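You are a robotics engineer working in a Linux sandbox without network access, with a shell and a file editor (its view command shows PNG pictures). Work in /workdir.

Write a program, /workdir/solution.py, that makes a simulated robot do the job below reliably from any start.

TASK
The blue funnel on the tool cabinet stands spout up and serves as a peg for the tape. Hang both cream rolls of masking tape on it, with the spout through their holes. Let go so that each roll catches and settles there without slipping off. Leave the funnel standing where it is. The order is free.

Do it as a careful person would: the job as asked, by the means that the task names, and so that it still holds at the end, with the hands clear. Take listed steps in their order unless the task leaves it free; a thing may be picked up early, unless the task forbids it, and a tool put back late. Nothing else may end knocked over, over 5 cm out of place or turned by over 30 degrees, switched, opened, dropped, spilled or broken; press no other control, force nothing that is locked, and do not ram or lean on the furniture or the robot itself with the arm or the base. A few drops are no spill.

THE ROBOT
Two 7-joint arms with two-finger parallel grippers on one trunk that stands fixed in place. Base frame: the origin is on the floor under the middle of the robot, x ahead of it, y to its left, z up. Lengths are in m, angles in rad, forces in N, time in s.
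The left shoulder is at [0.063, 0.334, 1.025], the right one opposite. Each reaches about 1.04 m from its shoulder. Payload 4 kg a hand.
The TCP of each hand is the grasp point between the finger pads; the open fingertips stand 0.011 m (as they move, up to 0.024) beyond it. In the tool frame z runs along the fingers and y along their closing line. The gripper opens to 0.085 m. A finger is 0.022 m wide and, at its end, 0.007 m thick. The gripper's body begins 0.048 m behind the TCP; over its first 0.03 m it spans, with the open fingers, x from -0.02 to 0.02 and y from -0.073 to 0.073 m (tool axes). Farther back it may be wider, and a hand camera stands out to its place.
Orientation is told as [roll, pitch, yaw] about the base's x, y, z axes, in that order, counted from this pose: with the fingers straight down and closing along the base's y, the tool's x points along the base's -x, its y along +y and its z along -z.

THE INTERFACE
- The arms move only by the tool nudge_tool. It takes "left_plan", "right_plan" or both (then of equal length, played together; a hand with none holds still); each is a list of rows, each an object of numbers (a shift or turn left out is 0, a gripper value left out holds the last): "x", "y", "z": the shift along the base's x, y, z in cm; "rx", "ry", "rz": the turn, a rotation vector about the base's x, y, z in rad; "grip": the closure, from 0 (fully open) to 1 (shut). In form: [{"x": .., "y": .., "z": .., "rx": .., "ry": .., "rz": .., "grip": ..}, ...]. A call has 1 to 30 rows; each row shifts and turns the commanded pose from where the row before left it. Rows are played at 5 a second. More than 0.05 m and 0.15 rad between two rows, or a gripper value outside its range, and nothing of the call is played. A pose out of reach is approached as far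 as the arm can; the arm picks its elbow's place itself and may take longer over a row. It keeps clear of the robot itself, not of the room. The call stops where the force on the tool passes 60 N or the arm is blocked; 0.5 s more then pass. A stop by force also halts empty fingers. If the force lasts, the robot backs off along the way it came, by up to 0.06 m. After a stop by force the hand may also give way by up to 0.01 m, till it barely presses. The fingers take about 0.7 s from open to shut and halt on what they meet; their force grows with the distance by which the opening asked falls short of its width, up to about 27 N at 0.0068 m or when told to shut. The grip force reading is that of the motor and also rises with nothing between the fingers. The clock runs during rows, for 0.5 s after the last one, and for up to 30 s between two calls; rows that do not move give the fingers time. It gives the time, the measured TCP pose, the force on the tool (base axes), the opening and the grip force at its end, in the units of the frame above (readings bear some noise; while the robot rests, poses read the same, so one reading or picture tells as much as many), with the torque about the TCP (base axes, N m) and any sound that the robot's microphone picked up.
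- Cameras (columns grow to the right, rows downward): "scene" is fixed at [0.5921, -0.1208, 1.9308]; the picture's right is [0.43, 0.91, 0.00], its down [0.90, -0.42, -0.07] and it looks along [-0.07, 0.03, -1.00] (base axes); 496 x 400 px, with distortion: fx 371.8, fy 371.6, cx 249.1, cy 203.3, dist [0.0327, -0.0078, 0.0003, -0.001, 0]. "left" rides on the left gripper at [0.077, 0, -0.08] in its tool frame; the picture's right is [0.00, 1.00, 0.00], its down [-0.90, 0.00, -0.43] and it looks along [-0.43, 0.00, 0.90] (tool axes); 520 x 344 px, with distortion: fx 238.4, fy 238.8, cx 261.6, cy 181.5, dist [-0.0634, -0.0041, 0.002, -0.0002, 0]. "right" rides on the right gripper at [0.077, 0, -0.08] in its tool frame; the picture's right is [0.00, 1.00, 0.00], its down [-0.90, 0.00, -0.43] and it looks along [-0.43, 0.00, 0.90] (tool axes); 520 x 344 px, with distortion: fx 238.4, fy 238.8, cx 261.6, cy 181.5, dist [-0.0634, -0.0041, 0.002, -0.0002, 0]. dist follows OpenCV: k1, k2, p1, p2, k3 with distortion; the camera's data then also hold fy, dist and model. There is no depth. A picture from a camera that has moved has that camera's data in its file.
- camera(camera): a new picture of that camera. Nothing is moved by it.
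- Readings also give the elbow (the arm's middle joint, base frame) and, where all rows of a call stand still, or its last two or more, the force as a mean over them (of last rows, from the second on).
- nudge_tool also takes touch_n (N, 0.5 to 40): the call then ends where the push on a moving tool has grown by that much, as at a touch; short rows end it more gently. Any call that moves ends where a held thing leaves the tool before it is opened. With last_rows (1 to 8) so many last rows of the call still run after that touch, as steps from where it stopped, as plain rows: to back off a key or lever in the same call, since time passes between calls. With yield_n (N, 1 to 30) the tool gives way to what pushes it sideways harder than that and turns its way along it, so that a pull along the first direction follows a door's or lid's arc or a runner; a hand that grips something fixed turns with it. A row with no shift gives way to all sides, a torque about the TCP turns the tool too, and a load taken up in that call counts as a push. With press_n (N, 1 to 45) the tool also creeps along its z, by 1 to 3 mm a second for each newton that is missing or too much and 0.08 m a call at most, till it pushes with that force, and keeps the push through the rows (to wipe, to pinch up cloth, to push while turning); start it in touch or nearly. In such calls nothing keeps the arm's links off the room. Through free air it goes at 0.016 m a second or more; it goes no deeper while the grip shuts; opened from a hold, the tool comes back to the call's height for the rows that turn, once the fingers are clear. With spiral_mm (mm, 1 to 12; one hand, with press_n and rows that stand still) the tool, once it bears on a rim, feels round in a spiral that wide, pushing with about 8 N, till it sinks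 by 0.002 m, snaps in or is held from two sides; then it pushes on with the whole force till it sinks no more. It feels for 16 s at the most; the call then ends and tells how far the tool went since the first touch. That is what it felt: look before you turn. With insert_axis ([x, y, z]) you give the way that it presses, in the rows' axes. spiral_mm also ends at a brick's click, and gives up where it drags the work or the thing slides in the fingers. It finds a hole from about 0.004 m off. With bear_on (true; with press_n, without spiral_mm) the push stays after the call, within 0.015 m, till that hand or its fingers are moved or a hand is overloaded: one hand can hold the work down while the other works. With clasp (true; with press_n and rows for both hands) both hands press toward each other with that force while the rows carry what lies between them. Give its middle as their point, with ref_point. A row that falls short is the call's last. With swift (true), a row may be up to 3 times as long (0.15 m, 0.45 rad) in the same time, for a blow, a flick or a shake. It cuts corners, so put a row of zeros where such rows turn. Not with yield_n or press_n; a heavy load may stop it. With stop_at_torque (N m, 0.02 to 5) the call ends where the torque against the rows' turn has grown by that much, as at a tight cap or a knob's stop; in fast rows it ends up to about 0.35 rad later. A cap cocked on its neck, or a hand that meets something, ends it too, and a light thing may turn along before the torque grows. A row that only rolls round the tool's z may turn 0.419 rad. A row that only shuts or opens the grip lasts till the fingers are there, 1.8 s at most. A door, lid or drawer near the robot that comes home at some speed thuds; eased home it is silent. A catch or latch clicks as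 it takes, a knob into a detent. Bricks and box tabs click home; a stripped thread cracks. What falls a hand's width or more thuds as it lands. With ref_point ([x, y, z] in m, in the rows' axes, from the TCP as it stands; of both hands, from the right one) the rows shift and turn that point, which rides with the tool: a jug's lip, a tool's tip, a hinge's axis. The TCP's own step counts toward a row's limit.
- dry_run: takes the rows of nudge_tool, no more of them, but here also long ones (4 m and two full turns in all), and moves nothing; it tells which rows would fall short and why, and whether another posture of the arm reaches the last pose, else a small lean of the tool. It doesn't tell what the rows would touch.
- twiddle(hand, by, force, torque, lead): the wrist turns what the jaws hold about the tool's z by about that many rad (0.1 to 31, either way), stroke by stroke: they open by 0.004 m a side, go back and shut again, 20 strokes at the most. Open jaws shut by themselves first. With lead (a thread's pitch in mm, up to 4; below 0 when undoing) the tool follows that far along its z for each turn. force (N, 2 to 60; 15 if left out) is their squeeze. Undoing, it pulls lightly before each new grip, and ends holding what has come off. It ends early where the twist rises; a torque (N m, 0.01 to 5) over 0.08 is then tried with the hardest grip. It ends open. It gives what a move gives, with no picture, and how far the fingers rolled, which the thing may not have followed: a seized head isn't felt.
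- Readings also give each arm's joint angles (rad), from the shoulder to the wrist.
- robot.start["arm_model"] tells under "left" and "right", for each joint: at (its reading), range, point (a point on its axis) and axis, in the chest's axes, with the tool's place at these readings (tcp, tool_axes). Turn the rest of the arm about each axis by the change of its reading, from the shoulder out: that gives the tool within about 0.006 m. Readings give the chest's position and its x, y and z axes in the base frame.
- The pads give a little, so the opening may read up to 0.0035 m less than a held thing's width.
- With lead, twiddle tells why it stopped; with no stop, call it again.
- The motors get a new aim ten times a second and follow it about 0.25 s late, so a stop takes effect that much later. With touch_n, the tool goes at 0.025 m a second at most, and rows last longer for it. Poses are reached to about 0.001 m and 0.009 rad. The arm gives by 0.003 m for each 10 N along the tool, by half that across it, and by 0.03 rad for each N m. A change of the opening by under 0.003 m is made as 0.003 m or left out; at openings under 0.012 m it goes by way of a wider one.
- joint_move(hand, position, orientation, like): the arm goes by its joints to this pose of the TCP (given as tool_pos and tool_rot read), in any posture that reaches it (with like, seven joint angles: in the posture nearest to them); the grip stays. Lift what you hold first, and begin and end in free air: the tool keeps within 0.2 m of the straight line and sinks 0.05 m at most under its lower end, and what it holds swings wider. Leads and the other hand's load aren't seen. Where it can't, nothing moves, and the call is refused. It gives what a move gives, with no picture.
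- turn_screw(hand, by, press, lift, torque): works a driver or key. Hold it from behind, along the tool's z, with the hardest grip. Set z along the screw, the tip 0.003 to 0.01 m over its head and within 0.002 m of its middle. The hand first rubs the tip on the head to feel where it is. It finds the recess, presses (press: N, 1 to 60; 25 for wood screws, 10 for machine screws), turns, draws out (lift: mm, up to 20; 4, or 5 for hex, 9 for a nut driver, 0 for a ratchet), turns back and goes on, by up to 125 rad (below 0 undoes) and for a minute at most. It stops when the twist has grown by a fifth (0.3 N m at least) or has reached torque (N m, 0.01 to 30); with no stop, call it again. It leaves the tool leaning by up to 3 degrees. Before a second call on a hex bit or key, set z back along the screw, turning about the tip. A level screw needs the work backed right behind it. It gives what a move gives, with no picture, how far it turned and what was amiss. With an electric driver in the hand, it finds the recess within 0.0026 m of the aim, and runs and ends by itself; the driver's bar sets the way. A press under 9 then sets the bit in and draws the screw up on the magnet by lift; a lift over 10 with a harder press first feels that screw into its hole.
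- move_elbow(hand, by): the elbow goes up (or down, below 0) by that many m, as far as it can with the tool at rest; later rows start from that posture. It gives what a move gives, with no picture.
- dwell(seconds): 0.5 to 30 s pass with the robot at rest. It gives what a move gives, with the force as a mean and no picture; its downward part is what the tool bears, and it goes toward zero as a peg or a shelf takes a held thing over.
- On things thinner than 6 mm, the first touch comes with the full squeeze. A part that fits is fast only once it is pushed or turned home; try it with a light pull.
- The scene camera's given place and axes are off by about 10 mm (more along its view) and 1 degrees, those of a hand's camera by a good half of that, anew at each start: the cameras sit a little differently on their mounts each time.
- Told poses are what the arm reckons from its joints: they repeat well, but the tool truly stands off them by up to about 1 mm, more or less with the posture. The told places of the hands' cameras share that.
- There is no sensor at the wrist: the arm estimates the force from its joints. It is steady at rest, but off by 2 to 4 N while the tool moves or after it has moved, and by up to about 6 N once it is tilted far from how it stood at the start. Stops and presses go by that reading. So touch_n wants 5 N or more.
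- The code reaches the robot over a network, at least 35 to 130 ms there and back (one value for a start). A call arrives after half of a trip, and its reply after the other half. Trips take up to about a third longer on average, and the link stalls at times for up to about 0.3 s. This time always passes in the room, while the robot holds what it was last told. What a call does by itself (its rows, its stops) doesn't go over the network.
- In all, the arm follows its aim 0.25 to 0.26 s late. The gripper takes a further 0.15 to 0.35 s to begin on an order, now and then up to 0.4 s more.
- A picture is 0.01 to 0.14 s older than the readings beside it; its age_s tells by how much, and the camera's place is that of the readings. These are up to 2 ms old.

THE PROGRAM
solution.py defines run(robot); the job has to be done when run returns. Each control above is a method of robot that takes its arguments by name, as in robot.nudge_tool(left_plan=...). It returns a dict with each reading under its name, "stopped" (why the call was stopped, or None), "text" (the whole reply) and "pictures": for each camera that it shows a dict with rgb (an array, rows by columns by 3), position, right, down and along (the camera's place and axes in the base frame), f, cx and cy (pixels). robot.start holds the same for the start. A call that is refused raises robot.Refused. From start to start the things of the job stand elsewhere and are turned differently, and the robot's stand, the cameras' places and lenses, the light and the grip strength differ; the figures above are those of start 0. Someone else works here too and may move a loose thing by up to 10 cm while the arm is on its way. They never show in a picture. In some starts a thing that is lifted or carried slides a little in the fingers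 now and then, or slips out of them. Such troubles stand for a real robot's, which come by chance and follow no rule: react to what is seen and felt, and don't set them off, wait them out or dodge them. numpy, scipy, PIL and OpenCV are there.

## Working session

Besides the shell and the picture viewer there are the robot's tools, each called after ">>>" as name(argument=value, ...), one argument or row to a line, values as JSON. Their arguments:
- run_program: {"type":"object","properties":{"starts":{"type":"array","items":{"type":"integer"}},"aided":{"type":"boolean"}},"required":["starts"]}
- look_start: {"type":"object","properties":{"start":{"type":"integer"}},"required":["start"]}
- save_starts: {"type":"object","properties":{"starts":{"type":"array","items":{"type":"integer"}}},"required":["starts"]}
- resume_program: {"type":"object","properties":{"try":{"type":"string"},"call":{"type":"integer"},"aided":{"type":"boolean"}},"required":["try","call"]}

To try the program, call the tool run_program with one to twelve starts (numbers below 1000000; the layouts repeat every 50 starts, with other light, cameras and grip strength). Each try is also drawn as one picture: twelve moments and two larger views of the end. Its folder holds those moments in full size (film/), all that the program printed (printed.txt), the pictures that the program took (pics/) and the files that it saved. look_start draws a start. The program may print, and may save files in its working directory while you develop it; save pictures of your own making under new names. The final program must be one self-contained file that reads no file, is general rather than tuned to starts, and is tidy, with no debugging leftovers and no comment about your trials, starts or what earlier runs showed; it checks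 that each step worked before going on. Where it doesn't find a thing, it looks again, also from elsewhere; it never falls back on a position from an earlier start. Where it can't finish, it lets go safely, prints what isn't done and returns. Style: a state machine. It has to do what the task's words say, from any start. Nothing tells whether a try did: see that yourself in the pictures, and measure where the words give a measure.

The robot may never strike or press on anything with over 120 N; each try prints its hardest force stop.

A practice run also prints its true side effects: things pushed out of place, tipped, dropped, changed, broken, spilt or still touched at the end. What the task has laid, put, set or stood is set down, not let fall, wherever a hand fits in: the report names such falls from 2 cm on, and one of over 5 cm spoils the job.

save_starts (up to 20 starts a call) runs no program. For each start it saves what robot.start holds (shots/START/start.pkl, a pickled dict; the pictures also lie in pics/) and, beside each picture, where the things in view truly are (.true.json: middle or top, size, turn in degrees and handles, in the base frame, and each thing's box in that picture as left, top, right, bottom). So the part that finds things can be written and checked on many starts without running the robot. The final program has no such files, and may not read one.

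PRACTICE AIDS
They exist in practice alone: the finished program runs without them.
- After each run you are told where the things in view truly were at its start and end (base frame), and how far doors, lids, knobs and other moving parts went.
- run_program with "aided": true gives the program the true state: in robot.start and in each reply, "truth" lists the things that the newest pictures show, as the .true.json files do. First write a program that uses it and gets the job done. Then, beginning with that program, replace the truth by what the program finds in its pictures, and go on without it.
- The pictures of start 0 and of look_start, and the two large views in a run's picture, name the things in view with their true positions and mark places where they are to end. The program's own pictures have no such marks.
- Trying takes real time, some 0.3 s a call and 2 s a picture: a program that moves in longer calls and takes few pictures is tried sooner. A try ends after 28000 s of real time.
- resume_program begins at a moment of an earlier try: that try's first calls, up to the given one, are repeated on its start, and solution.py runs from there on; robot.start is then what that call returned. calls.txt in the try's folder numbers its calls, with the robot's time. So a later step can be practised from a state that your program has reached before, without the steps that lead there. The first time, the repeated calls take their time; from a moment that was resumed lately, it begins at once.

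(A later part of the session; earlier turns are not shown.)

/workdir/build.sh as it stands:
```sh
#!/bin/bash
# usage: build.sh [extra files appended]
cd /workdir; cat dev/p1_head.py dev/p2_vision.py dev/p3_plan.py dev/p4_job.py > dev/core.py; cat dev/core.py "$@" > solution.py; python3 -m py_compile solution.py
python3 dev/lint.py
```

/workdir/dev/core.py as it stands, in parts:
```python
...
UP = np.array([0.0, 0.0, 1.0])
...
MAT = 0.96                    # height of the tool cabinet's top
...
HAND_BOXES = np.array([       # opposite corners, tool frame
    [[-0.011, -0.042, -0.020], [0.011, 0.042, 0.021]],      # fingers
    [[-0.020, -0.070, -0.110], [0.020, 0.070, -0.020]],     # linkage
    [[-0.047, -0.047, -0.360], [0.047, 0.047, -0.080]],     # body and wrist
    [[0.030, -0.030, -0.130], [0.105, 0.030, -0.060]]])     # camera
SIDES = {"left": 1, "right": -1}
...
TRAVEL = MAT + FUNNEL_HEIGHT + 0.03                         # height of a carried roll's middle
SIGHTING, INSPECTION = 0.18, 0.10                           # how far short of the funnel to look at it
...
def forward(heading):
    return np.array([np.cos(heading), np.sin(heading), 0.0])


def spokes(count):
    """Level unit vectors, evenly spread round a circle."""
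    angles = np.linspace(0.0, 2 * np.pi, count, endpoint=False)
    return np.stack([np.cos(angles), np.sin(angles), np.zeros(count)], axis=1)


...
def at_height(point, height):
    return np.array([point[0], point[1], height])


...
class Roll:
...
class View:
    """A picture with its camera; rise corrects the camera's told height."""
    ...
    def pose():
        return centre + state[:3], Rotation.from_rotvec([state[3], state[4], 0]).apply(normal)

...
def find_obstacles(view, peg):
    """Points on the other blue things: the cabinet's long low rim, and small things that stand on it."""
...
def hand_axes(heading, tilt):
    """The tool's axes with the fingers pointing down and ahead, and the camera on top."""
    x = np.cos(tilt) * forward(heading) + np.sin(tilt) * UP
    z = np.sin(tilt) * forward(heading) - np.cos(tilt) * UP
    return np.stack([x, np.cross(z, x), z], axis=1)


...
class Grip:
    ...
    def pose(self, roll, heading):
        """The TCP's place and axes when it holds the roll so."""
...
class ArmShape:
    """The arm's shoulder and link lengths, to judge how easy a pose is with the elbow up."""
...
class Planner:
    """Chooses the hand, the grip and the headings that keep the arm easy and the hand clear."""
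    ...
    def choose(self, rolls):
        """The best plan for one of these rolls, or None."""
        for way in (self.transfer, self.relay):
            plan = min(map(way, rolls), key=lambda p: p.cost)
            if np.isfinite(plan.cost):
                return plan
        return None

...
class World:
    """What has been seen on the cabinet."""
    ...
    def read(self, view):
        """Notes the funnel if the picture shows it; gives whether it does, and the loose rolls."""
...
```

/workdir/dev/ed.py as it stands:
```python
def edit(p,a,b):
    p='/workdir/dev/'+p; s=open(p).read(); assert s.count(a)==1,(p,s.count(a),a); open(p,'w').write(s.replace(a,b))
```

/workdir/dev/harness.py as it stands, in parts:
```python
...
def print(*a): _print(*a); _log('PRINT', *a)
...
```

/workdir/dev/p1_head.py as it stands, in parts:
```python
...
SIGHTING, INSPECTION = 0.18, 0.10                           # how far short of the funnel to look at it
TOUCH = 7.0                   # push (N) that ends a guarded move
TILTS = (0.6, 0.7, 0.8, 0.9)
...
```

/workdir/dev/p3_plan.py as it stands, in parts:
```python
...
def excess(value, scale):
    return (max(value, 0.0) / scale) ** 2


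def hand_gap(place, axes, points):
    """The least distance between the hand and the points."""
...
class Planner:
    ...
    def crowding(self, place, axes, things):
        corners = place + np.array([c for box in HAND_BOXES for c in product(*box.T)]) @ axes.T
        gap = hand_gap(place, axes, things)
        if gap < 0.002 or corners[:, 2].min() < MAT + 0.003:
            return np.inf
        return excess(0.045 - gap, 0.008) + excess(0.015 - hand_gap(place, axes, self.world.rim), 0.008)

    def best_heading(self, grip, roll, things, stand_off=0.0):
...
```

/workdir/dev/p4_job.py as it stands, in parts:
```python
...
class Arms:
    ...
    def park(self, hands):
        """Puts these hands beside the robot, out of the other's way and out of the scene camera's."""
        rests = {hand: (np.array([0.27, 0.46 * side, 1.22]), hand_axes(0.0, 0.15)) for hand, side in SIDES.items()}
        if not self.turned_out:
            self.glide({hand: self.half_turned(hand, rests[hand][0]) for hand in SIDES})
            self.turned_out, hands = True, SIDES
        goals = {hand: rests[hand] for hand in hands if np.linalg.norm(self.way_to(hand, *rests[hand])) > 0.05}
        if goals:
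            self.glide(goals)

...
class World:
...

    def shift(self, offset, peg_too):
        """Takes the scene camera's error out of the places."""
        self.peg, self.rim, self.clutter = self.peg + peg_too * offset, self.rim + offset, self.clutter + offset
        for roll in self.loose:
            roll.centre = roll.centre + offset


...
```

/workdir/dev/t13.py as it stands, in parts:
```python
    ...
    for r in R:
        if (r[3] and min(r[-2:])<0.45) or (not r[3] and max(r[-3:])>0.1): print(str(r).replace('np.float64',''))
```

>>> run_program(
  starts=[30,31,32,33,34,35,36,37,38,39],
  aided=false,
)

```text
start 30: the program ran to its end; ended at 81 s after 49 calls; force stops 0; side effects: none; picture: runs/015_start30/film.png
truly, at the start (base frame, m): masking tape middle [0.625, -0.05, 0.972], turned 156.0 degrees; funnel middle [0.639, 0.141, 1.022], turned -73.0 degrees; masking tape middle [0.577, 0.326, 0.972], turned 173.0 degrees; top tool cabinet drawer middle [0.568, 0.05, 0.863], slid to 0.0 (shut 0.0, open 0.375)
truly, at the end (base frame, m): masking tape middle [0.638, 0.15, 1.006], turned -168.0 degrees; funnel middle [0.638, 0.142, 1.022], turned -73.0 degrees; masking tape middle [0.636, 0.15, 1.031], turned 178.0 degrees
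truly, parts that move: top tool cabinet drawer slides from 0 (shut) to 375 (open) mm: 0 at the start, 0 to 0 on the way, 0 at the end; left supply cupboard door turns from 0 (shut) to 105 (open) degrees: 0 at the start, 0 to 0 on the way, 0 at the end; second tool cabinet drawer slides from 0 (shut) to 375 (open) mm: 0 at the start, 0 to 0 on the way, 0 at the end; third tool cabinet drawer slides from 0 (shut) to 375 (open) mm: 0 at the start, 0 to 0 on the way, 0 at the end
Both rolls hang on the funnel.

start 31: the program ran to its end; ended at 77 s after 48 calls; force stops 0; side effects: none; picture: runs/015_start31/film.png
truly, at the start (base frame, m): masking tape middle [0.63, -0.189, 0.972], turned -162.0 degrees; funnel middle [0.808, 0.089, 1.022], turned 33.0 degrees; masking tape middle [0.511, -0.026, 0.972], turned -107.0 degrees; top tool cabinet drawer middle [0.568, 0.0, 0.863], slid to 0.0 (shut 0.0, open 0.375)
truly, at the end (base frame, m): masking tape middle [0.798, 0.083, 1.007], turned -128.0 degrees; funnel middle [0.806, 0.087, 1.022], turned 34.0 degrees; masking tape middle [0.798, 0.082, 1.032], turned -86.0 degrees
truly, parts that move: top tool cabinet drawer slides from 0 (shut) to 375 (open) mm: 0 at the start, 0 to 0 on the way, 0 at the end; second tool cabinet drawer slides from 0 (shut) to 375 (open) mm: 0 at the start, 0 to 0 on the way, 0 at the end; third tool cabinet drawer slides from 0 (shut) to 375 (open) mm: 0 at the start, 0 to 0 on the way, 0 at the end
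Both rolls hang on the funnel.

start 32: the program ran to its end; ended at 79 s after 48 calls; force stops 0; side effects: none; picture: runs/015_start32/film.png
truly, at the start (base frame, m): masking tape middle [0.593, -0.195, 0.972], turned -45.0 degrees; funnel middle [0.754, 0.177, 1.022], turned 98.0 degrees; masking tape middle [0.579, 0.233, 0.972], turned 149.0 degrees; left supply cupboard door middle [0.459, -0.738, 0.92], turned to 0.0 degrees (shut 0.0, open 105.0)
truly, at the end (base frame, m): masking tape middle [0.754, 0.166, 1.007], turned -7.0 degrees; funnel middle [0.752, 0.175, 1.022], turned 98.0 degrees; masking tape middle [0.755, 0.165, 1.032], turned 139.0 degrees
truly, parts that move: left supply cupboard door turns from 0 (shut) to 105 (open) degrees: 0 at the start, 0 to 0 on the way, 0 at the end; top tool cabinet drawer slides from 0 (shut) to 375 (open) mm: 0 at the start, 0 to 0 on the way, 0 at the end; second tool cabinet drawer slides from 0 (shut) to 375 (open) mm: 0 at the start, 0 to 0 on the way, 0 at the end; third tool cabinet drawer slides from 0 (shut) to 375 (open) mm: 0 at the start, 0 to 0 on the way, 0 at the end
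Both rolls hang on the funnel.

start 33: the program ran to its end; ended at 76 s after 48 calls; force stops 0; side effects: none; picture: runs/015_start33/film.png
truly, at the start (base frame, m): masking tape middle [0.732, -0.231, 0.972], turned -116.0 degrees; funnel middle [0.753, -0.05, 1.022], turned 109.0 degrees; masking tape middle [0.687, 0.141, 0.972], turned -117.0 degrees; left supply cupboard door middle [0.509, -0.838, 0.92], turned to 0.0 degrees (shut 0.0, open 105.0)
truly, at the end (base frame, m): masking tape middle [0.756, -0.06, 1.005], turned -102.0 degrees; funnel middle [0.753, -0.05, 1.022], turned 108.0 degrees; masking tape middle [0.758, -0.058, 1.03], turned -138.0 degrees
truly, parts that move: left supply cupboard door turns from 0 (shut) to 105 (open) degrees: 0 at the start, 0 to 0 on the way, 0 at the end; top tool cabinet drawer slides from 0 (shut) to 375 (open) mm: 0 at the start, 0 to 0 on the way, 0 at the end; second tool cabinet drawer slides from 0 (shut) to 375 (open) mm: 0 at the start, 0 to 0 on the way, 0 at the end; third tool cabinet drawer slides from 0 (shut) to 375 (open) mm: 0 at the start, 0 to 0 on the way, 0 at the end
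Both rolls hang on the funnel.

start 34: the program ran to its end; ended at 79 s after 48 calls; force stops 0; side effects: none; picture: runs/015_start34/film.png
truly, at the start (base frame, m): masking tape middle [0.562, -0.228, 0.972], turned 173.0 degrees; funnel middle [0.722, -0.251, 1.022], turned 174.0 degrees; masking tape middle [0.64, -0.026, 0.972], turned 58.0 degrees; top tool cabinet drawer middle [0.568, 0.0, 0.863], slid to 0.0 (shut 0.0, open 0.375)
truly, at the end (base frame, m): masking tape middle [0.734, -0.247, 1.031], turned 178.0 degrees; funnel middle [0.721, -0.248, 1.022], turned 175.0 degrees; masking tape middle [0.732, -0.25, 1.006], turned 46.0 degrees
truly, parts that move: top tool cabinet drawer slides from 0 (shut) to 375 (open) mm: 0 at the start, 0 to 0 on the way, 0 at the end; second tool cabinet drawer slides from 0 (shut) to 375 (open) mm: 0 at the start, 0 to 0 on the way, 0 at the end; third tool cabinet drawer slides from 0 (shut) to 375 (open) mm: 0 at the start, 0 to 0 on the way, 0 at the end
Both rolls hang on the funnel.

start 35: the program ran to its end; ended at 93 s after 55 calls; force stops 0; side effects: none; picture: runs/015_start35/film.png
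truly, at the start (base frame, m): masking tape middle [0.588, -0.191, 0.972], turned 176.0 degrees; funnel middle [0.674, -0.015, 1.022], turned -137.0 degrees; masking tape middle [0.66, 0.164, 0.972], turned -81.0 degrees; top tool cabinet drawer middle [0.568, -0.05, 0.863], slid to 0.0 (shut 0.0, open 0.375)
truly, at the end (base frame, m): masking tape middle [0.68, -0.009, 1.005], turned -167.0 degrees; funnel middle [0.673, -0.016, 1.022], turned -137.0 degrees; masking tape middle [0.681, -0.009, 1.03], turned -96.0 degrees
truly, parts that move: top tool cabinet drawer slides from 0 (shut) to 375 (open) mm: 0 at the start, 0 to 0 on the way, 0 at the end; second tool cabinet drawer slides from 0 (shut) to 375 (open) mm: 0 at the start, 0 to 0 on the way, 0 at the end; third tool cabinet drawer slides from 0 (shut) to 375 (open) mm: 0 at the start, 0 to 0 on the way, 0 at the end
align: the roll lies otherwise than planned for
Both rolls hang on the funnel.

start 36: the program ran to its end; ended at 79 s after 48 calls; force stops 0; side effects: none; picture: runs/015_start36/film.png
truly, at the start (base frame, m): masking tape middle [0.6, -0.133, 0.972], turned -36.0 degrees; funnel middle [0.697, 0.079, 1.022], turned -171.0 degrees; masking tape middle [0.59, 0.267, 0.972], turned -177.0 degrees; top tool cabinet drawer middle [0.518, 0.0, 0.863], slid to 0.0 (shut 0.0, open 0.375)
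truly, at the end (base frame, m): masking tape middle [0.707, 0.079, 1.005], turned -20.0 degrees; funnel middle [0.696, 0.076, 1.022], turned -170.0 degrees; masking tape middle [0.707, 0.078, 1.03], turned 162.0 degrees
truly, parts that move: top tool cabinet drawer slides from 0 (shut) to 375 (open) mm: 0 at the start, 0 to 0 on the way, 0 at the end; second tool cabinet drawer slides from 0 (shut) to 375 (open) mm: 0 at the start, 0 to 0 on the way, 0 at the end; third tool cabinet drawer slides from 0 (shut) to 375 (open) mm: 0 at the start, 0 to 0 on the way, 0 at the end
Both rolls hang on the funnel.

start 37: the program ran to its end; ended at 81 s after 48 calls; force stops 0; side effects: none; picture: runs/015_start37/film.png
truly, at the start (base frame, m): masking tape middle [0.512, -0.281, 0.972], turned -171.0 degrees; funnel middle [0.643, -0.096, 1.022], turned -87.0 degrees; masking tape middle [0.691, 0.145, 0.972], turned -12.0 degrees; top tool cabinet drawer middle [0.568, -0.05, 0.863], slid to 0.0 (shut 0.0, open 0.375)
truly, at the end (base frame, m): masking tape middle [0.642, -0.087, 1.005], turned -149.0 degrees; funnel middle [0.642, -0.096, 1.022], turned -88.0 degrees; masking tape middle [0.643, -0.087, 1.03], turned -20.0 degrees
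truly, parts that move: top tool cabinet drawer slides from 0 (shut) to 375 (open) mm: 0 at the start, 0 to 0 on the way, 0 at the end; second tool cabinet drawer slides from 0 (shut) to 375 (open) mm: 0 at the start, 0 to 0 on the way, 0 at the end; third tool cabinet drawer slides from 0 (shut) to 375 (open) mm: 0 at the start, 0 to 0 on the way, 0 at the end
Both rolls hang on the funnel.

start 38: the program ran to its end; ended at 86 s after 54 calls; force stops 0; side effects: none; picture: runs/015_start38/film.png
truly, at the start (base frame, m): masking tape middle [0.511, -0.008, 0.972], turned 46.0 degrees; funnel middle [0.77, 0.125, 1.022], turned 33.0 degrees; masking tape middle [0.719, -0.182, 0.972], turned 97.0 degrees; top tool cabinet drawer middle [0.568, 0.05, 0.863], slid to 0.0 (shut 0.0, open 0.375)
truly, at the end (base frame, m): masking tape middle [0.763, 0.123, 1.005], turned 93.0 degrees; funnel middle [0.771, 0.128, 1.022], turned 33.0 degrees; masking tape middle [0.763, 0.123, 1.03], turned 139.0 degrees; left supply cupboard door middle [0.459, -0.738, 0.92], turned to 0.0 degrees (shut 0.0, open 105.0)
truly, parts that move: top tool cabinet drawer slides from 0 (shut) to 375 (open) mm: 0 at the start, 0 to 0 on the way, 0 at the end; left supply cupboard door turns from 0 (shut) to 105 (open) degrees: 0 at the start, 0 to 0 on the way, 0 at the end; second tool cabinet drawer slides from 0 (shut) to 375 (open) mm: 0 at the start, 0 to 0 on the way, 0 at the end; third tool cabinet drawer slides from 0 (shut) to 375 (open) mm: 0 at the start, 0 to 0 on the way, 0 at the end
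align: the roll has moved
Both rolls hang on the funnel.

start 39: the program ran to its end; ended at 84 s after 49 calls; force stops 0; side effects: none; picture: runs/015_start39/film.png
truly, at the start (base frame, m): masking tape middle [0.526, -0.103, 0.972], turned 174.0 degrees; funnel middle [0.647, 0.189, 1.022], turned -96.0 degrees; masking tape middle [0.485, 0.223, 0.972], turned 31.0 degrees; top tool cabinet drawer middle [0.518, 0.0, 0.863], slid to 0.0 (shut 0.0, open 0.375)
truly, at the end (base frame, m): masking tape middle [0.649, 0.199, 1.032], turned -147.0 degrees; funnel middle [0.647, 0.189, 1.022], turned -95.0 degrees; masking tape middle [0.649, 0.198, 1.007], turned 43.0 degrees
truly, parts that move: top tool cabinet drawer slides from 0 (shut) to 375 (open) mm: 0 at the start, 0 to 0 on the way, 0 at the end; second tool cabinet drawer slides from 0 (shut) to 375 (open) mm: 0 at the start, 0 to 0 on the way, 0 at the end; third tool cabinet drawer slides from 0 (shut) to 375 (open) mm: 0 at the start, 0 to 0 on the way, 0 at the end
Both rolls hang on the funnel.
```

```bash
cd /workdir; cat > dev/ends.py <<'EOF'
import sys,glob,cv2,numpy as np
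ims=[]
for run in sorted(glob.glob('runs/'+sys.argv[1]+'*')):
    f=[p for p in sorted(glob.glob(run+'/pics/*.png')) if 'scene' not in p][-1]
    a=cv2.resize(cv2.imread(f),(390,258)); b=cv2.resize(cv2.imread(run+'/film.png')[600:,72:568],(320,258))
    im=np.hstack([b,a]); cv2.putText(im,run[5:],(5,20),0,0.6,(0,255,255),2); ims.append(im)
if len(ims)%2: ims.append(ims[0]*0)
cv2.imwrite('m.png',np.vstack([np.hstack(ims[i:i+2]) for i in range(0,len(ims),2)]))
EOF
python3 dev/ends.py 015
```

```text
(no output)
```

View /workdir/m.png

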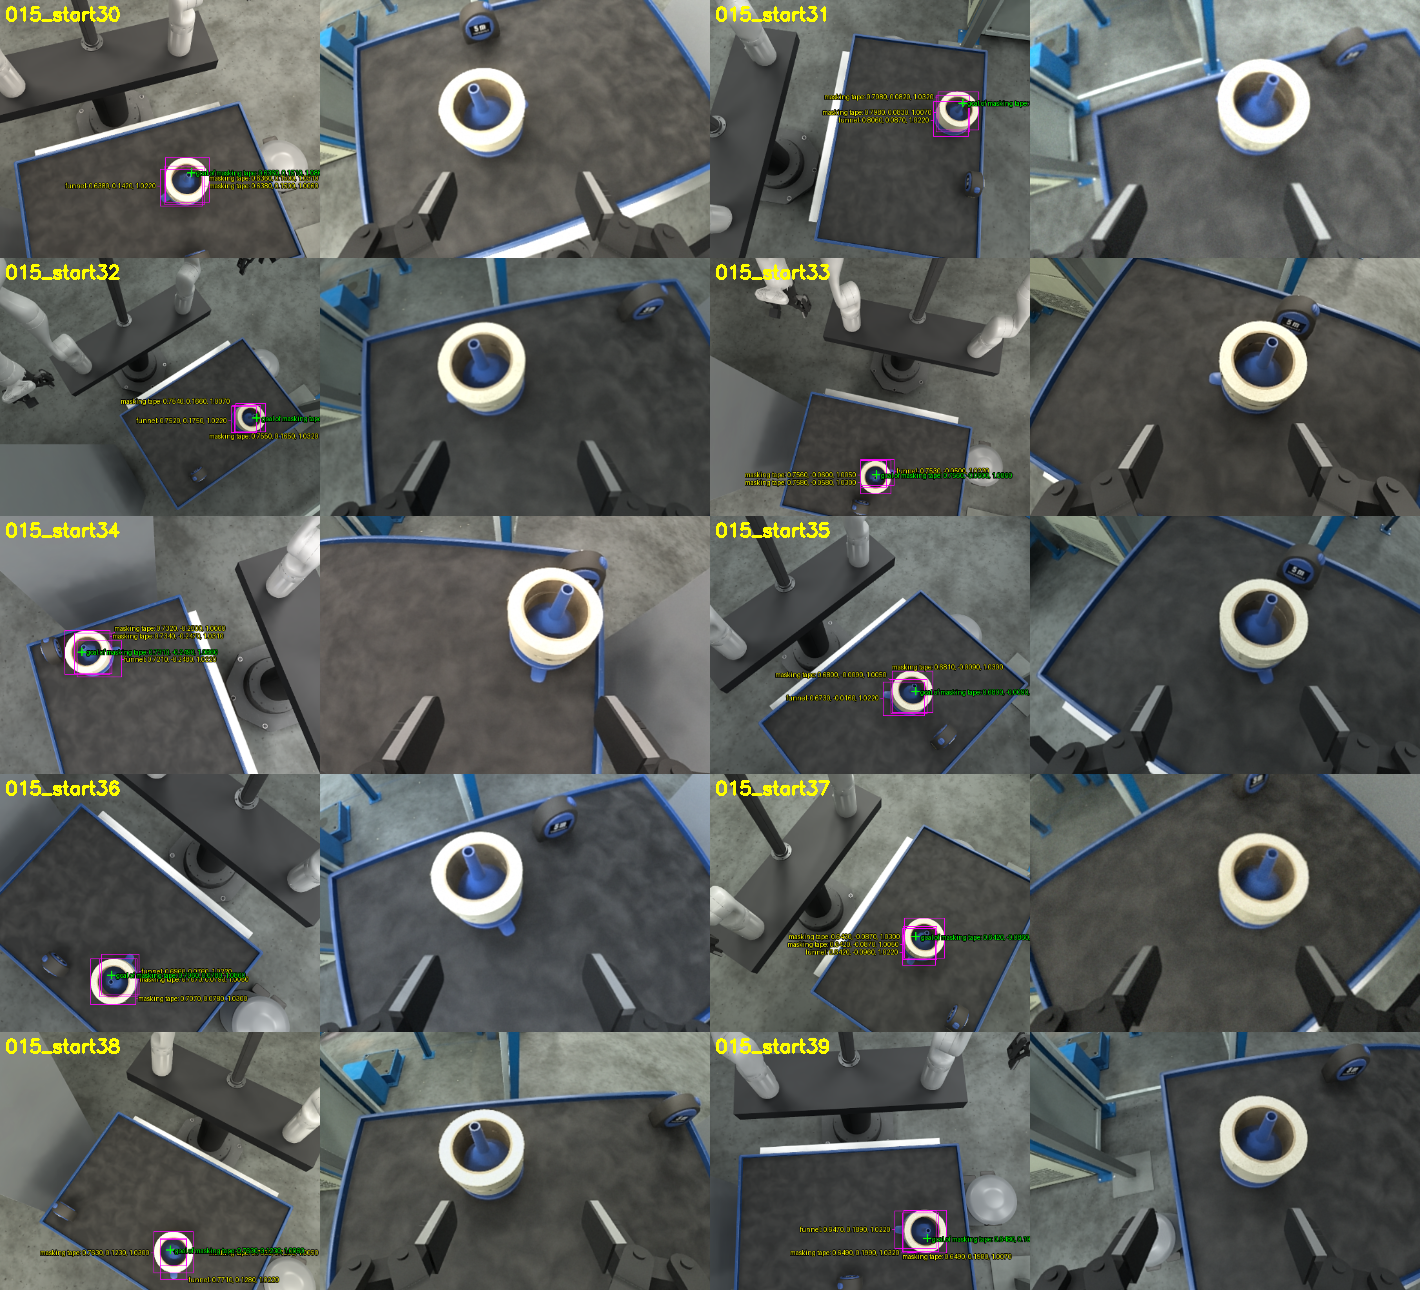

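```bash
cd /workdir; cat dev/t5.py; python3 - <<'EOF'
import json,glob
seen=set()
for f in sorted(glob.glob('shots/*/pics/*.true.json')):
    d=json.load(open(f)); d=d if isinstance(d,list) else d.get('things',d)
    for t in d:
        if 'cupboard' in t['name'] or 'top tool' in t['name']:
            k=(t['name'],tuple(t['centre']),tuple(t.get('size',[])))
            if k not in seen: seen.add(k); print(f.split('/')[1],k)
EOF
```

```text
# planner coverage with displaced rolls
import sys,pickle,json,glob,numpy as np,collections
sys.path.insert(0,'dev'); from core import *
from multiprocessing import Pool
def one(n):
    rng=np.random.default_rng(n); st=pickle.load(open(f'shots/{n}/start.pkl','rb'))
    w=World(); v=View(st['pictures']['scene']); _,loose=w.read(v); w.loose=[r for r in loose if r.support>0.5][:2]
    w.rim,w.clutter=find_obstacles(v,w.peg); P=Planner({h:ArmShape(st,h) for h in SIDES},w); out=[]
    base=[r.centre.copy() for r in w.loose]
    lo,hi=np.percentile(w.rim,1,axis=0),np.percentile(w.rim,99,axis=0); lo[0]=hi[0]-0.46 if hi[0]-lo[0]>0.3 else 0.39
    rolls=list(w.loose)
    for k in range(8):
        i=k%2; 
        for _ in range(200):
            c=base[i]+rng.uniform(0.04,0.1)*forward(rng.uniform(0,6.28))
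            if level_distance(c,w.peg)>0.116 and level_distance(c,base[1-i])>0.114 and np.all(c[:2]>lo[:2]+0.062) and np.all(c[:2]<hi[:2]-0.062) and (not len(w.clutter) or level_distance(w.clutter,c).min()>0.06): break
        else: print('skip',n,i,np.round(lo,2),np.round(hi,2)); continue
        rolls[i].centre=c; rolls[1-i].centre=base[1-i]
        w.loose=rolls; w.top=None; p=P.choose(rolls); res=[p]
        if p is not None:
            rest=[r for r in rolls if r is not p.roll]; w.loose=rest; w.top=Roll(w.peg+0.045*UP,UP); res.append(P.choose(rest))
        for p in res: out.append((n,None if p is None else ('relay' if p.stopover is not None else p.grip.tilt),None if p is None else round(p.cost,1),None if p is None else np.round(p.roll.centre[:2],2).tolist(),np.round(w.peg[:2],2).tolist()))
    return out
if __name__=='__main__':
    with Pool(2) as pool: R=sum(pool.map(one,range(30)),[])
    print(collections.Counter(r[1] for r in R))
    for r in sorted(R,key=lambda r:-(r[2] if r[2] is not None else 1e9))[:25]: print(r)
0 ('top tool cabinet drawer', (0.568, 0.0, 0.863), ())
10 ('top tool cabinet drawer', (0.518, 0.0, 0.863), ())
11 ('top tool cabinet drawer', (0.618, 0.0, 0.863), ())
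12 ('top tool cabinet drawer', (0.568, 0.05, 0.863), ())
15 ('top tool cabinet drawer', (0.568, -0.05, 0.863), ())
18 ('left supply cupboard door', (0.509, -0.838, 0.92), ())
18 ('top tool cabinet drawer', (0.618, -0.05, 0.863), ())
2 ('left supply cupboard door', (0.459, -0.838, 0.92), ())
23 ('left supply cupboard door', (0.509, -0.788, 0.92), ())
25 ('top tool cabinet drawer', (0.518, 0.05, 0.863), ())
3 ('left supply cupboard door', (0.459, -0.788, 0.92), ())
8 ('top tool cabinet drawer', (0.618, 0.05, 0.863), ())
```

View /workdir/runs/015_start34/film.png

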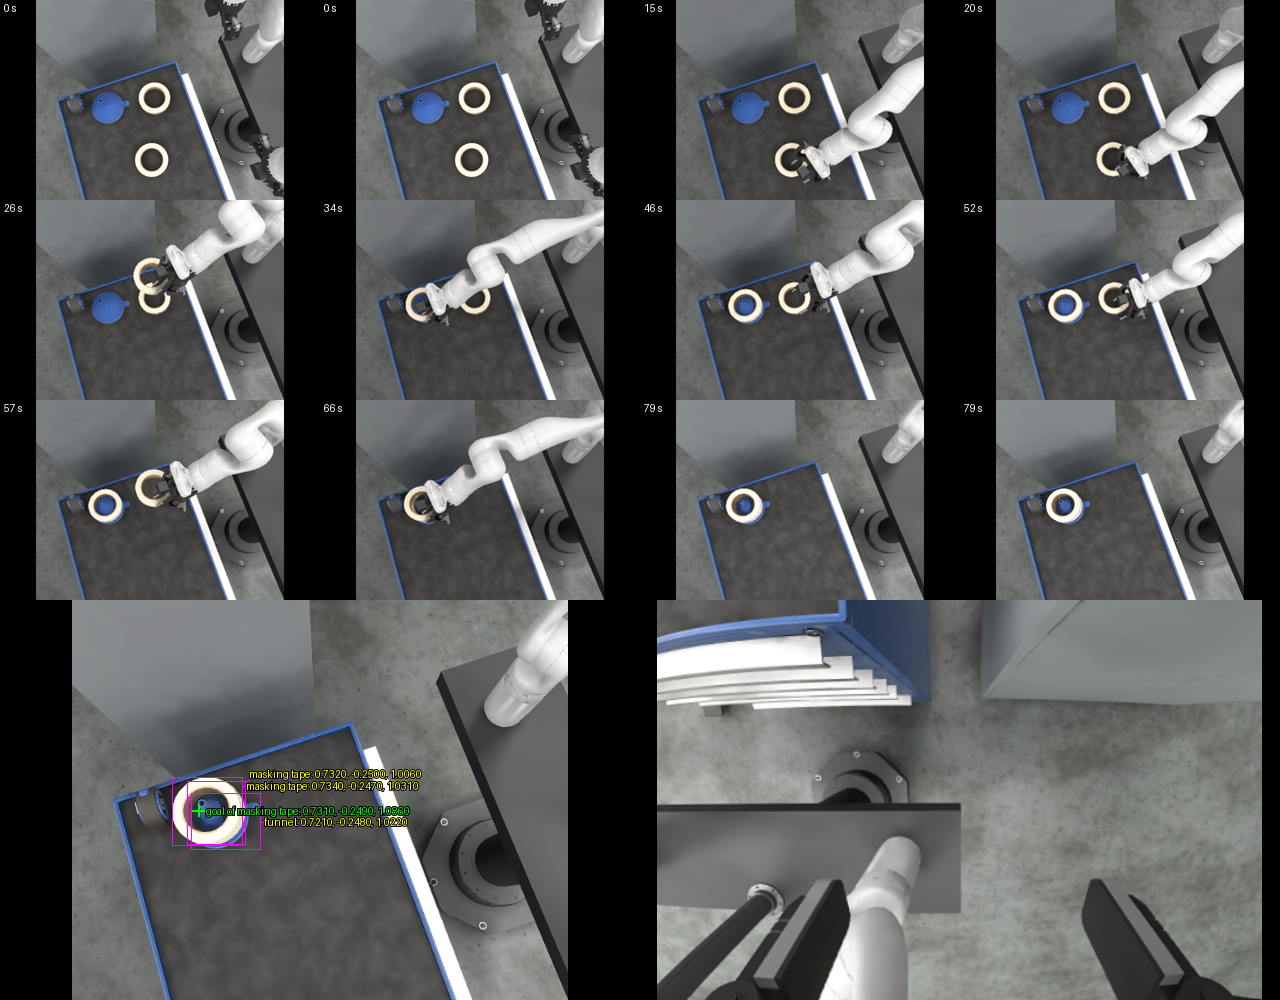

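```bash
cd /workdir; cat > dev/t14.py <<'EOF'
# clearance of the hand from the cupboard along planned paths
import sys,pickle,numpy as np
sys.path.insert(0,'dev'); from core import *
from multiprocessing import Pool
st=pickle.load(open('shots/0/start.pkl','rb'))
REST=np.array([float(x) for x in sys.argv[1:3]]+[1.22]) if len(sys.argv)>2 else np.array([0.27,0.46,1.22])
def boxpts():
    g=np.linspace(0,1,4); return np.array([b[0]+(b[1]-b[0])*np.array(s) for b in HAND_BOXES for s in product(g,g,g)])
B=boxpts()
def gap(p,A,x0,y0):
    q=p+B@A.T; return np.hypot(np.maximum(x0-q[:,0],0),np.maximum(q[:,1]-y0,0)).min()
def path(a,b,x0,y0):
    r=Rotation.from_matrix(b[1]@a[1].T).as_rotvec()
    return min(gap(a[0]+(b[0]-a[0])*s,Rotation.from_rotvec(r*s).as_matrix()@a[1],x0,y0) for s in np.linspace(0,1,25))
def one(n):
    rng=np.random.default_rng(n); dx,dy=rng.choice([-0.05,0,0.05]),rng.choice([-0.05,0,0.05])
    if n%2: dx,dy=-0.05,0.05
    lo,hi=np.array([0.445+dx,-0.345+dy]),np.array([0.895+dx,0.345+dy])
    def spot(m): return rng.uniform(lo+m,np.array([hi[0]-m,lo[1]+0.3]))
    while True:
        f,a=spot(0.08),spot(0.06)
        if np.linalg.norm(f-a)>0.125: break
    w=World(); w.peg=np.append(f,MAT); w.loose=[Roll(np.append(a,MAT+0.0125),UP)]
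    w.rim=np.array([[x,y,MAT+0.012] for x in np.arange(lo[0],hi[0],0.015) for y in(lo[1],hi[1])]+[[x,y,MAT+0.012] for y in np.arange(lo[1],hi[1],0.015) for x in(lo[0],hi[0])])
    P=Planner({h:ArmShape(st,h) for h in SIDES},w); p=P.choose(w.loose)
    if p is None: return (9,n,None)
    g=p.grip; x0,y0=0.45+dx,-0.544+dy
    rest=(REST*[1,SIDES[g.hand],1],hand_axes(0,0.15))
    up=lambda c,h: g.pose(Roll(at_height(c,TRAVEL),UP),h)
    W=[rest,up(p.roll.centre,p.pick_heading),up(w.peg-SIGHTING*forward(p.place_heading),p.place_heading),up(w.peg,p.place_heading),up(w.peg-INSPECTION*forward(p.place_heading),p.place_heading),rest]
    G=[path(a,b,x0,y0) for a,b in zip(W,W[1:])]
    return (round(min(G),3),n,int(np.argmin(G)),g,round(p.pick_heading,2),round(p.place_heading,2),a.round(2).tolist(),f.round(2).tolist(),dx,dy)
if __name__=='__main__':
    w=World(); v=View(st['pictures']['scene']); w.read(v); rim,_=find_obstacles(v,w.peg); print('rim',np.percentile(rim,[2,98],axis=0))
    with Pool(2) as pool: R=pool.map(one,range(400))
    R.sort(key=lambda r:r[0]); print(np.percentile([r[0] for r in R],[0,1,5,25,50]),sum(r[2] is None for r in R))
    for r in R[:14]: print(str(r).replace('np.float64',''))
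EOF
python3 dev/t14.py
```

```text
rim [[ 0.436 -0.347  0.972]
 [ 0.892  0.331  0.972]]
[0.002   0.00999 0.023   0.0325  0.11   ] 0
((0.002), 146, 0, Grip(hand='right', tilt=0.8, side=1), (0.76), (0.45), [0.79, -0.21], [0.62, -0.19], (0.05), (0.05))
((0.007), 341, 0, Grip(hand='right', tilt=0.7, side=1), (0.76), (0.38), [0.76, -0.22], [0.62, -0.11], -0.05, 0.05)
((0.008), 155, 0, Grip(hand='right', tilt=0.7, side=1), (0.78), (0.59), [0.71, -0.22], [0.57, -0.13], -0.05, 0.05)
((0.009), 115, 0, Grip(hand='right', tilt=0.7, side=1), (0.15), (0.39), [0.73, -0.23], [0.65, -0.1], -0.05, 0.05)
((0.01), 269, 0, Grip(hand='right', tilt=0.7, side=1), (0.58), (0.51), [0.75, -0.21], [0.6, -0.16], -0.05, 0.05)
((0.013), 97, 0, Grip(hand='right', tilt=0.7, side=1), (0.2), (0.41), [0.78, -0.19], [0.6, -0.1], -0.05, 0.05)
((0.014), 61, 0, Grip(hand='right', tilt=0.7, side=1), (0.2), (0.45), [0.77, -0.19], [0.76, 0.0], -0.05, 0.05)
((0.014), 73, 0, Grip(hand='right', tilt=0.7, side=1), (0.21), (0.54), [0.78, -0.18], [0.56, -0.16], -0.05, 0.05)
((0.017), 247, 0, Grip(hand='right', tilt=0.7, side=-1), (0.95), (0.23), [0.7, -0.23], [0.57, -0.1], -0.05, 0.05)
((0.018), 229, 4, Grip(hand='right', tilt=0.7, side=1), (0.67), (0.18), [0.55, -0.09], [0.74, -0.21], -0.05, 0.05)
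((0.018), 307, 0, Grip(hand='right', tilt=0.7, side=1), (0.22), (0.41), [0.75, -0.18], [0.67, -0.07], -0.05, 0.05)
((0.018), 311, 0, Grip(hand='right', tilt=0.7, side=1), (0.41), (0.42), [0.69, -0.2], [0.64, -0.07], -0.05, 0.05)
((0.019), 243, 0, Grip(hand='right', tilt=0.7, side=1), (0.24), (0.42), [0.76, -0.17], [0.73, -0.03], -0.05, 0.05)
((0.019), 339, 0, Grip(hand='right', tilt=0.7, side=1), (0.21), (0.45), [0.74, -0.19], [0.74, -0.01], -0.05, 0.05)
```

```bash
cd /workdir; python3 - <<'EOF'
import sys; sys.path.insert(0,'dev')
from ed import edit
edit('p3_plan.py','''        return excess(0.045 - gap, 0.008) + excess(0.015 - hand_gap(place, axes, self.world.rim), 0.008)
''','''        return (excess(0.045 - gap, 0.008) + excess(0.015 - hand_gap(place, axes, self.world.rim), 0.008)
                + excess(self.world.overhang(corners) - 0.05, 0.012))
''')
edit('p4_job.py','''    def shift(self, offset, peg_too):''','''    def overhang(self, points):
        """How far the points stand out past the cabinet's ends, beside which other furniture may stand."""
        if not len(self.rim):
            return 0.0
        return max(points[:, 1].max() - self.rim[:, 1].max(), self.rim[:, 1].min() - points[:, 1].min())

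    def shift(self, offset, peg_too):''')
s=open('dev/t14.py').read()
s=s.replace("    return (round(min(G),3),n,int(np.argmin(G))","""    other=REST*[1,-SIDES[g.hand],1]+B@hand_axes(0,0.15).T
    W2=W+[g.pose(p.roll,p.pick_heading)]
    def arm(q,A):
        wr=q-0.36*A[:,2]; sh=np.array([0.063,0.334*SIDES[g.hand],1.45]); return np.vstack([q+B@A.T]+[wr+(sh-wr)*t+0.05*spokes(8) for t in np.linspace(0,1,12)])
    o=min(np.linalg.norm(arm(*w_)[:,None]-other[None],axis=2).min() for w_ in W2)
    return (round(min(G),3),n,round(o,3),int(np.argmin(G))""")
s=s.replace("sum(r[2] is None for r in R))","sum(r[2] is None for r in R),'other arm',np.percentile([r[2] for r in R if r[2] is not None],[0,1,5,50]))").replace("R[:14]","R[:5]")
open('dev/t14.py','w').write(s)
EOF
./build.sh; for r in "0.27 0.46" "0.26 0.40" "0.25 0.37" "0.25 0.34"; do echo == $r; python3 dev/t14.py $r | tail -6; done
```

```text
unused globals: []
== 0.27 0.46
[0.01    0.01598 0.024   0.038   0.115  ] 0 other arm [0.164   0.16698 0.20495 0.423  ]
((0.01), 115, (0.563), 0, Grip(hand='right', tilt=0.6, side=1), (-0.05), (0.39), [0.73, -0.23], [0.65, -0.1], -0.05, 0.05)
((0.013), 97, (0.552), 0, Grip(hand='right', tilt=0.7, side=1), (0.2), (0.41), [0.78, -0.19], [0.6, -0.1], -0.05, 0.05)
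((0.013), 341, (0.566), 0, Grip(hand='right', tilt=0.6, side=1), (-0.04), (0.38), [0.76, -0.22], [0.62, -0.11], -0.05, 0.05)
((0.014), 61, (0.531), 0, Grip(hand='right', tilt=0.7, side=1), (0.2), (0.45), [0.77, -0.19], [0.76, 0.0], -0.05, 0.05)
((0.016), 269, (0.599), 0, Grip(hand='right', tilt=0.7, side=1), (0.18), (0.31), [0.75, -0.21], [0.6, -0.16], -0.05, 0.05)
== 0.26 0.40
[0.055   0.06    0.076   0.07875 0.169  ] 0 other arm [0.12   0.127  0.161  0.3735]
((0.055), 115, (0.511), 0, Grip(hand='right', tilt=0.6, side=1), (-0.05), (0.39), [0.73, -0.23], [0.65, -0.1], -0.05, 0.05)
((0.058), 341, (0.513), 0, Grip(hand='right', tilt=0.6, side=1), (-0.04), (0.38), [0.76, -0.22], [0.62, -0.11], -0.05, 0.05)
((0.059), 269, (0.545), 0, Grip(hand='right', tilt=0.7, side=1), (0.18), (0.31), [0.75, -0.21], [0.6, -0.16], -0.05, 0.05)
((0.06), 97, (0.502), 0, Grip(hand='right', tilt=0.7, side=1), (0.2), (0.41), [0.78, -0.19], [0.6, -0.1], -0.05, 0.05)
((0.06), 247, (0.503), 0, Grip(hand='right', tilt=0.7, side=1), (-0.25), (0.63), [0.7, -0.23], [0.57, -0.1], -0.05, 0.05)
== 0.25 0.37
[0.079   0.08499 0.1     0.109   0.194  ] 0 other arm [0.107   0.116   0.14595 0.349  ]
((0.079), 115, (0.488), 0, Grip(hand='right', tilt=0.6, side=1), (-0.05), (0.39), [0.73, -0.23], [0.65, -0.1], -0.05, 0.05)
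((0.081), 341, (0.489), 0, Grip(hand='right', tilt=0.6, side=1), (-0.04), (0.38), [0.76, -0.22], [0.62, -0.11], -0.05, 0.05)
((0.082), 247, (0.483), 0, Grip(hand='right', tilt=0.7, side=1), (-0.25), (0.63), [0.7, -0.23], [0.57, -0.1], -0.05, 0.05)
((0.084), 269, (0.519), 0, Grip(hand='right', tilt=0.7, side=1), (0.18), (0.31), [0.75, -0.21], [0.6, -0.16], -0.05, 0.05)
((0.085), 97, (0.477), 0, Grip(hand='right', tilt=0.7, side=1), (0.2), (0.41), [0.78, -0.19], [0.6, -0.1], -0.05, 0.05)
== 0.25 0.34
[0.097   0.10697 0.12    0.136   0.203  ] 0 other arm [0.089   0.09799 0.129   0.3215 ]
((0.097), 387, (0.473), 1, Grip(hand='right', tilt=0.7, side=1), (0.52), (0.6), [0.73, -0.11], [0.58, -0.12], -0.05, 0.05)
((0.101), 115, (0.46), 0, Grip(hand='right', tilt=0.6, side=1), (-0.05), (0.39), [0.73, -0.23], [0.65, -0.1], -0.05, 0.05)
((0.103), 247, (0.458), 0, Grip(hand='right', tilt=0.7, side=1), (-0.25), (0.63), [0.7, -0.23], [0.57, -0.1], -0.05, 0.05)
((0.104), 341, (0.461), 0, Grip(hand='right', tilt=0.6, side=1), (-0.04), (0.38), [0.76, -0.22], [0.62, -0.11], -0.05, 0.05)
((0.107), 269, (0.491), 0, Grip(hand='right', tilt=0.7, side=1), (0.18), (0.31), [0.75, -0.21], [0.6, -0.16], -0.05, 0.05)
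```

```bash
cd /workdir; python3 dev/t14.py 0.28 0.38 | tail -6 | head -2; python3 - <<'EOF'
import sys; sys.path.insert(0,'dev')
from ed import edit
edit('p4_job.py','''        """Puts these hands beside the robot, out of the other's way and out of the scene camera's."""
        rests = {hand: (np.array([0.27, 0.46 * side, 1.22]), hand_axes(0.0, 0.15)) for hand, side in SIDES.items()}
''','''        """Puts these hands before their shoulders, out of the other's way and out of the scene camera's."""
        rests = {hand: (REST * [1, side, 1], hand_axes(0.0, 0.15)) for hand, side in SIDES.items()}
''')
edit('p1_head.py','''TOUCH = 7.0 ''','''REST = np.array([0.28, 0.38, 1.22])                         # where the left hand waits; the right one opposite
TOUCH = 7.0 ''')
EOF
./build.sh dev/harness.py; python3 dev/t5.py | head -8
```

```text
[0.066   0.07099 0.08395 0.088   0.175  ] 0 other arm [0.097   0.10298 0.13595 0.348  ]
((0.066), 115, (0.485), 0, Grip(hand='right', tilt=0.6, side=1), (-0.05), (0.39), [0.73, -0.23], [0.65, -0.1], -0.05, 0.05)
unused globals: []
skip 19 0 [ 0.61 -0.34  0.97] [1.07 0.55 0.97]
skip 19 0 [ 0.61 -0.34  0.97] [1.07 0.55 0.97]
skip 19 0 [ 0.61 -0.34  0.97] [1.07 0.55 0.97]
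skip 19 0 [ 0.61 -0.34  0.97] [1.07 0.55 0.97]
Counter({0.7: 457, 0.8: 8, 0.9: 5, 0.6: 2})
(5, 0.7, np.float64(2.5), [0.74, 0.33], [0.52, 0.18])
(29, 0.9, np.float64(2.4), [0.7, -0.26], [0.83, 0.16])
(29, 0.9, np.float64(2.4), [0.7, -0.26], [0.83, 0.16])
```

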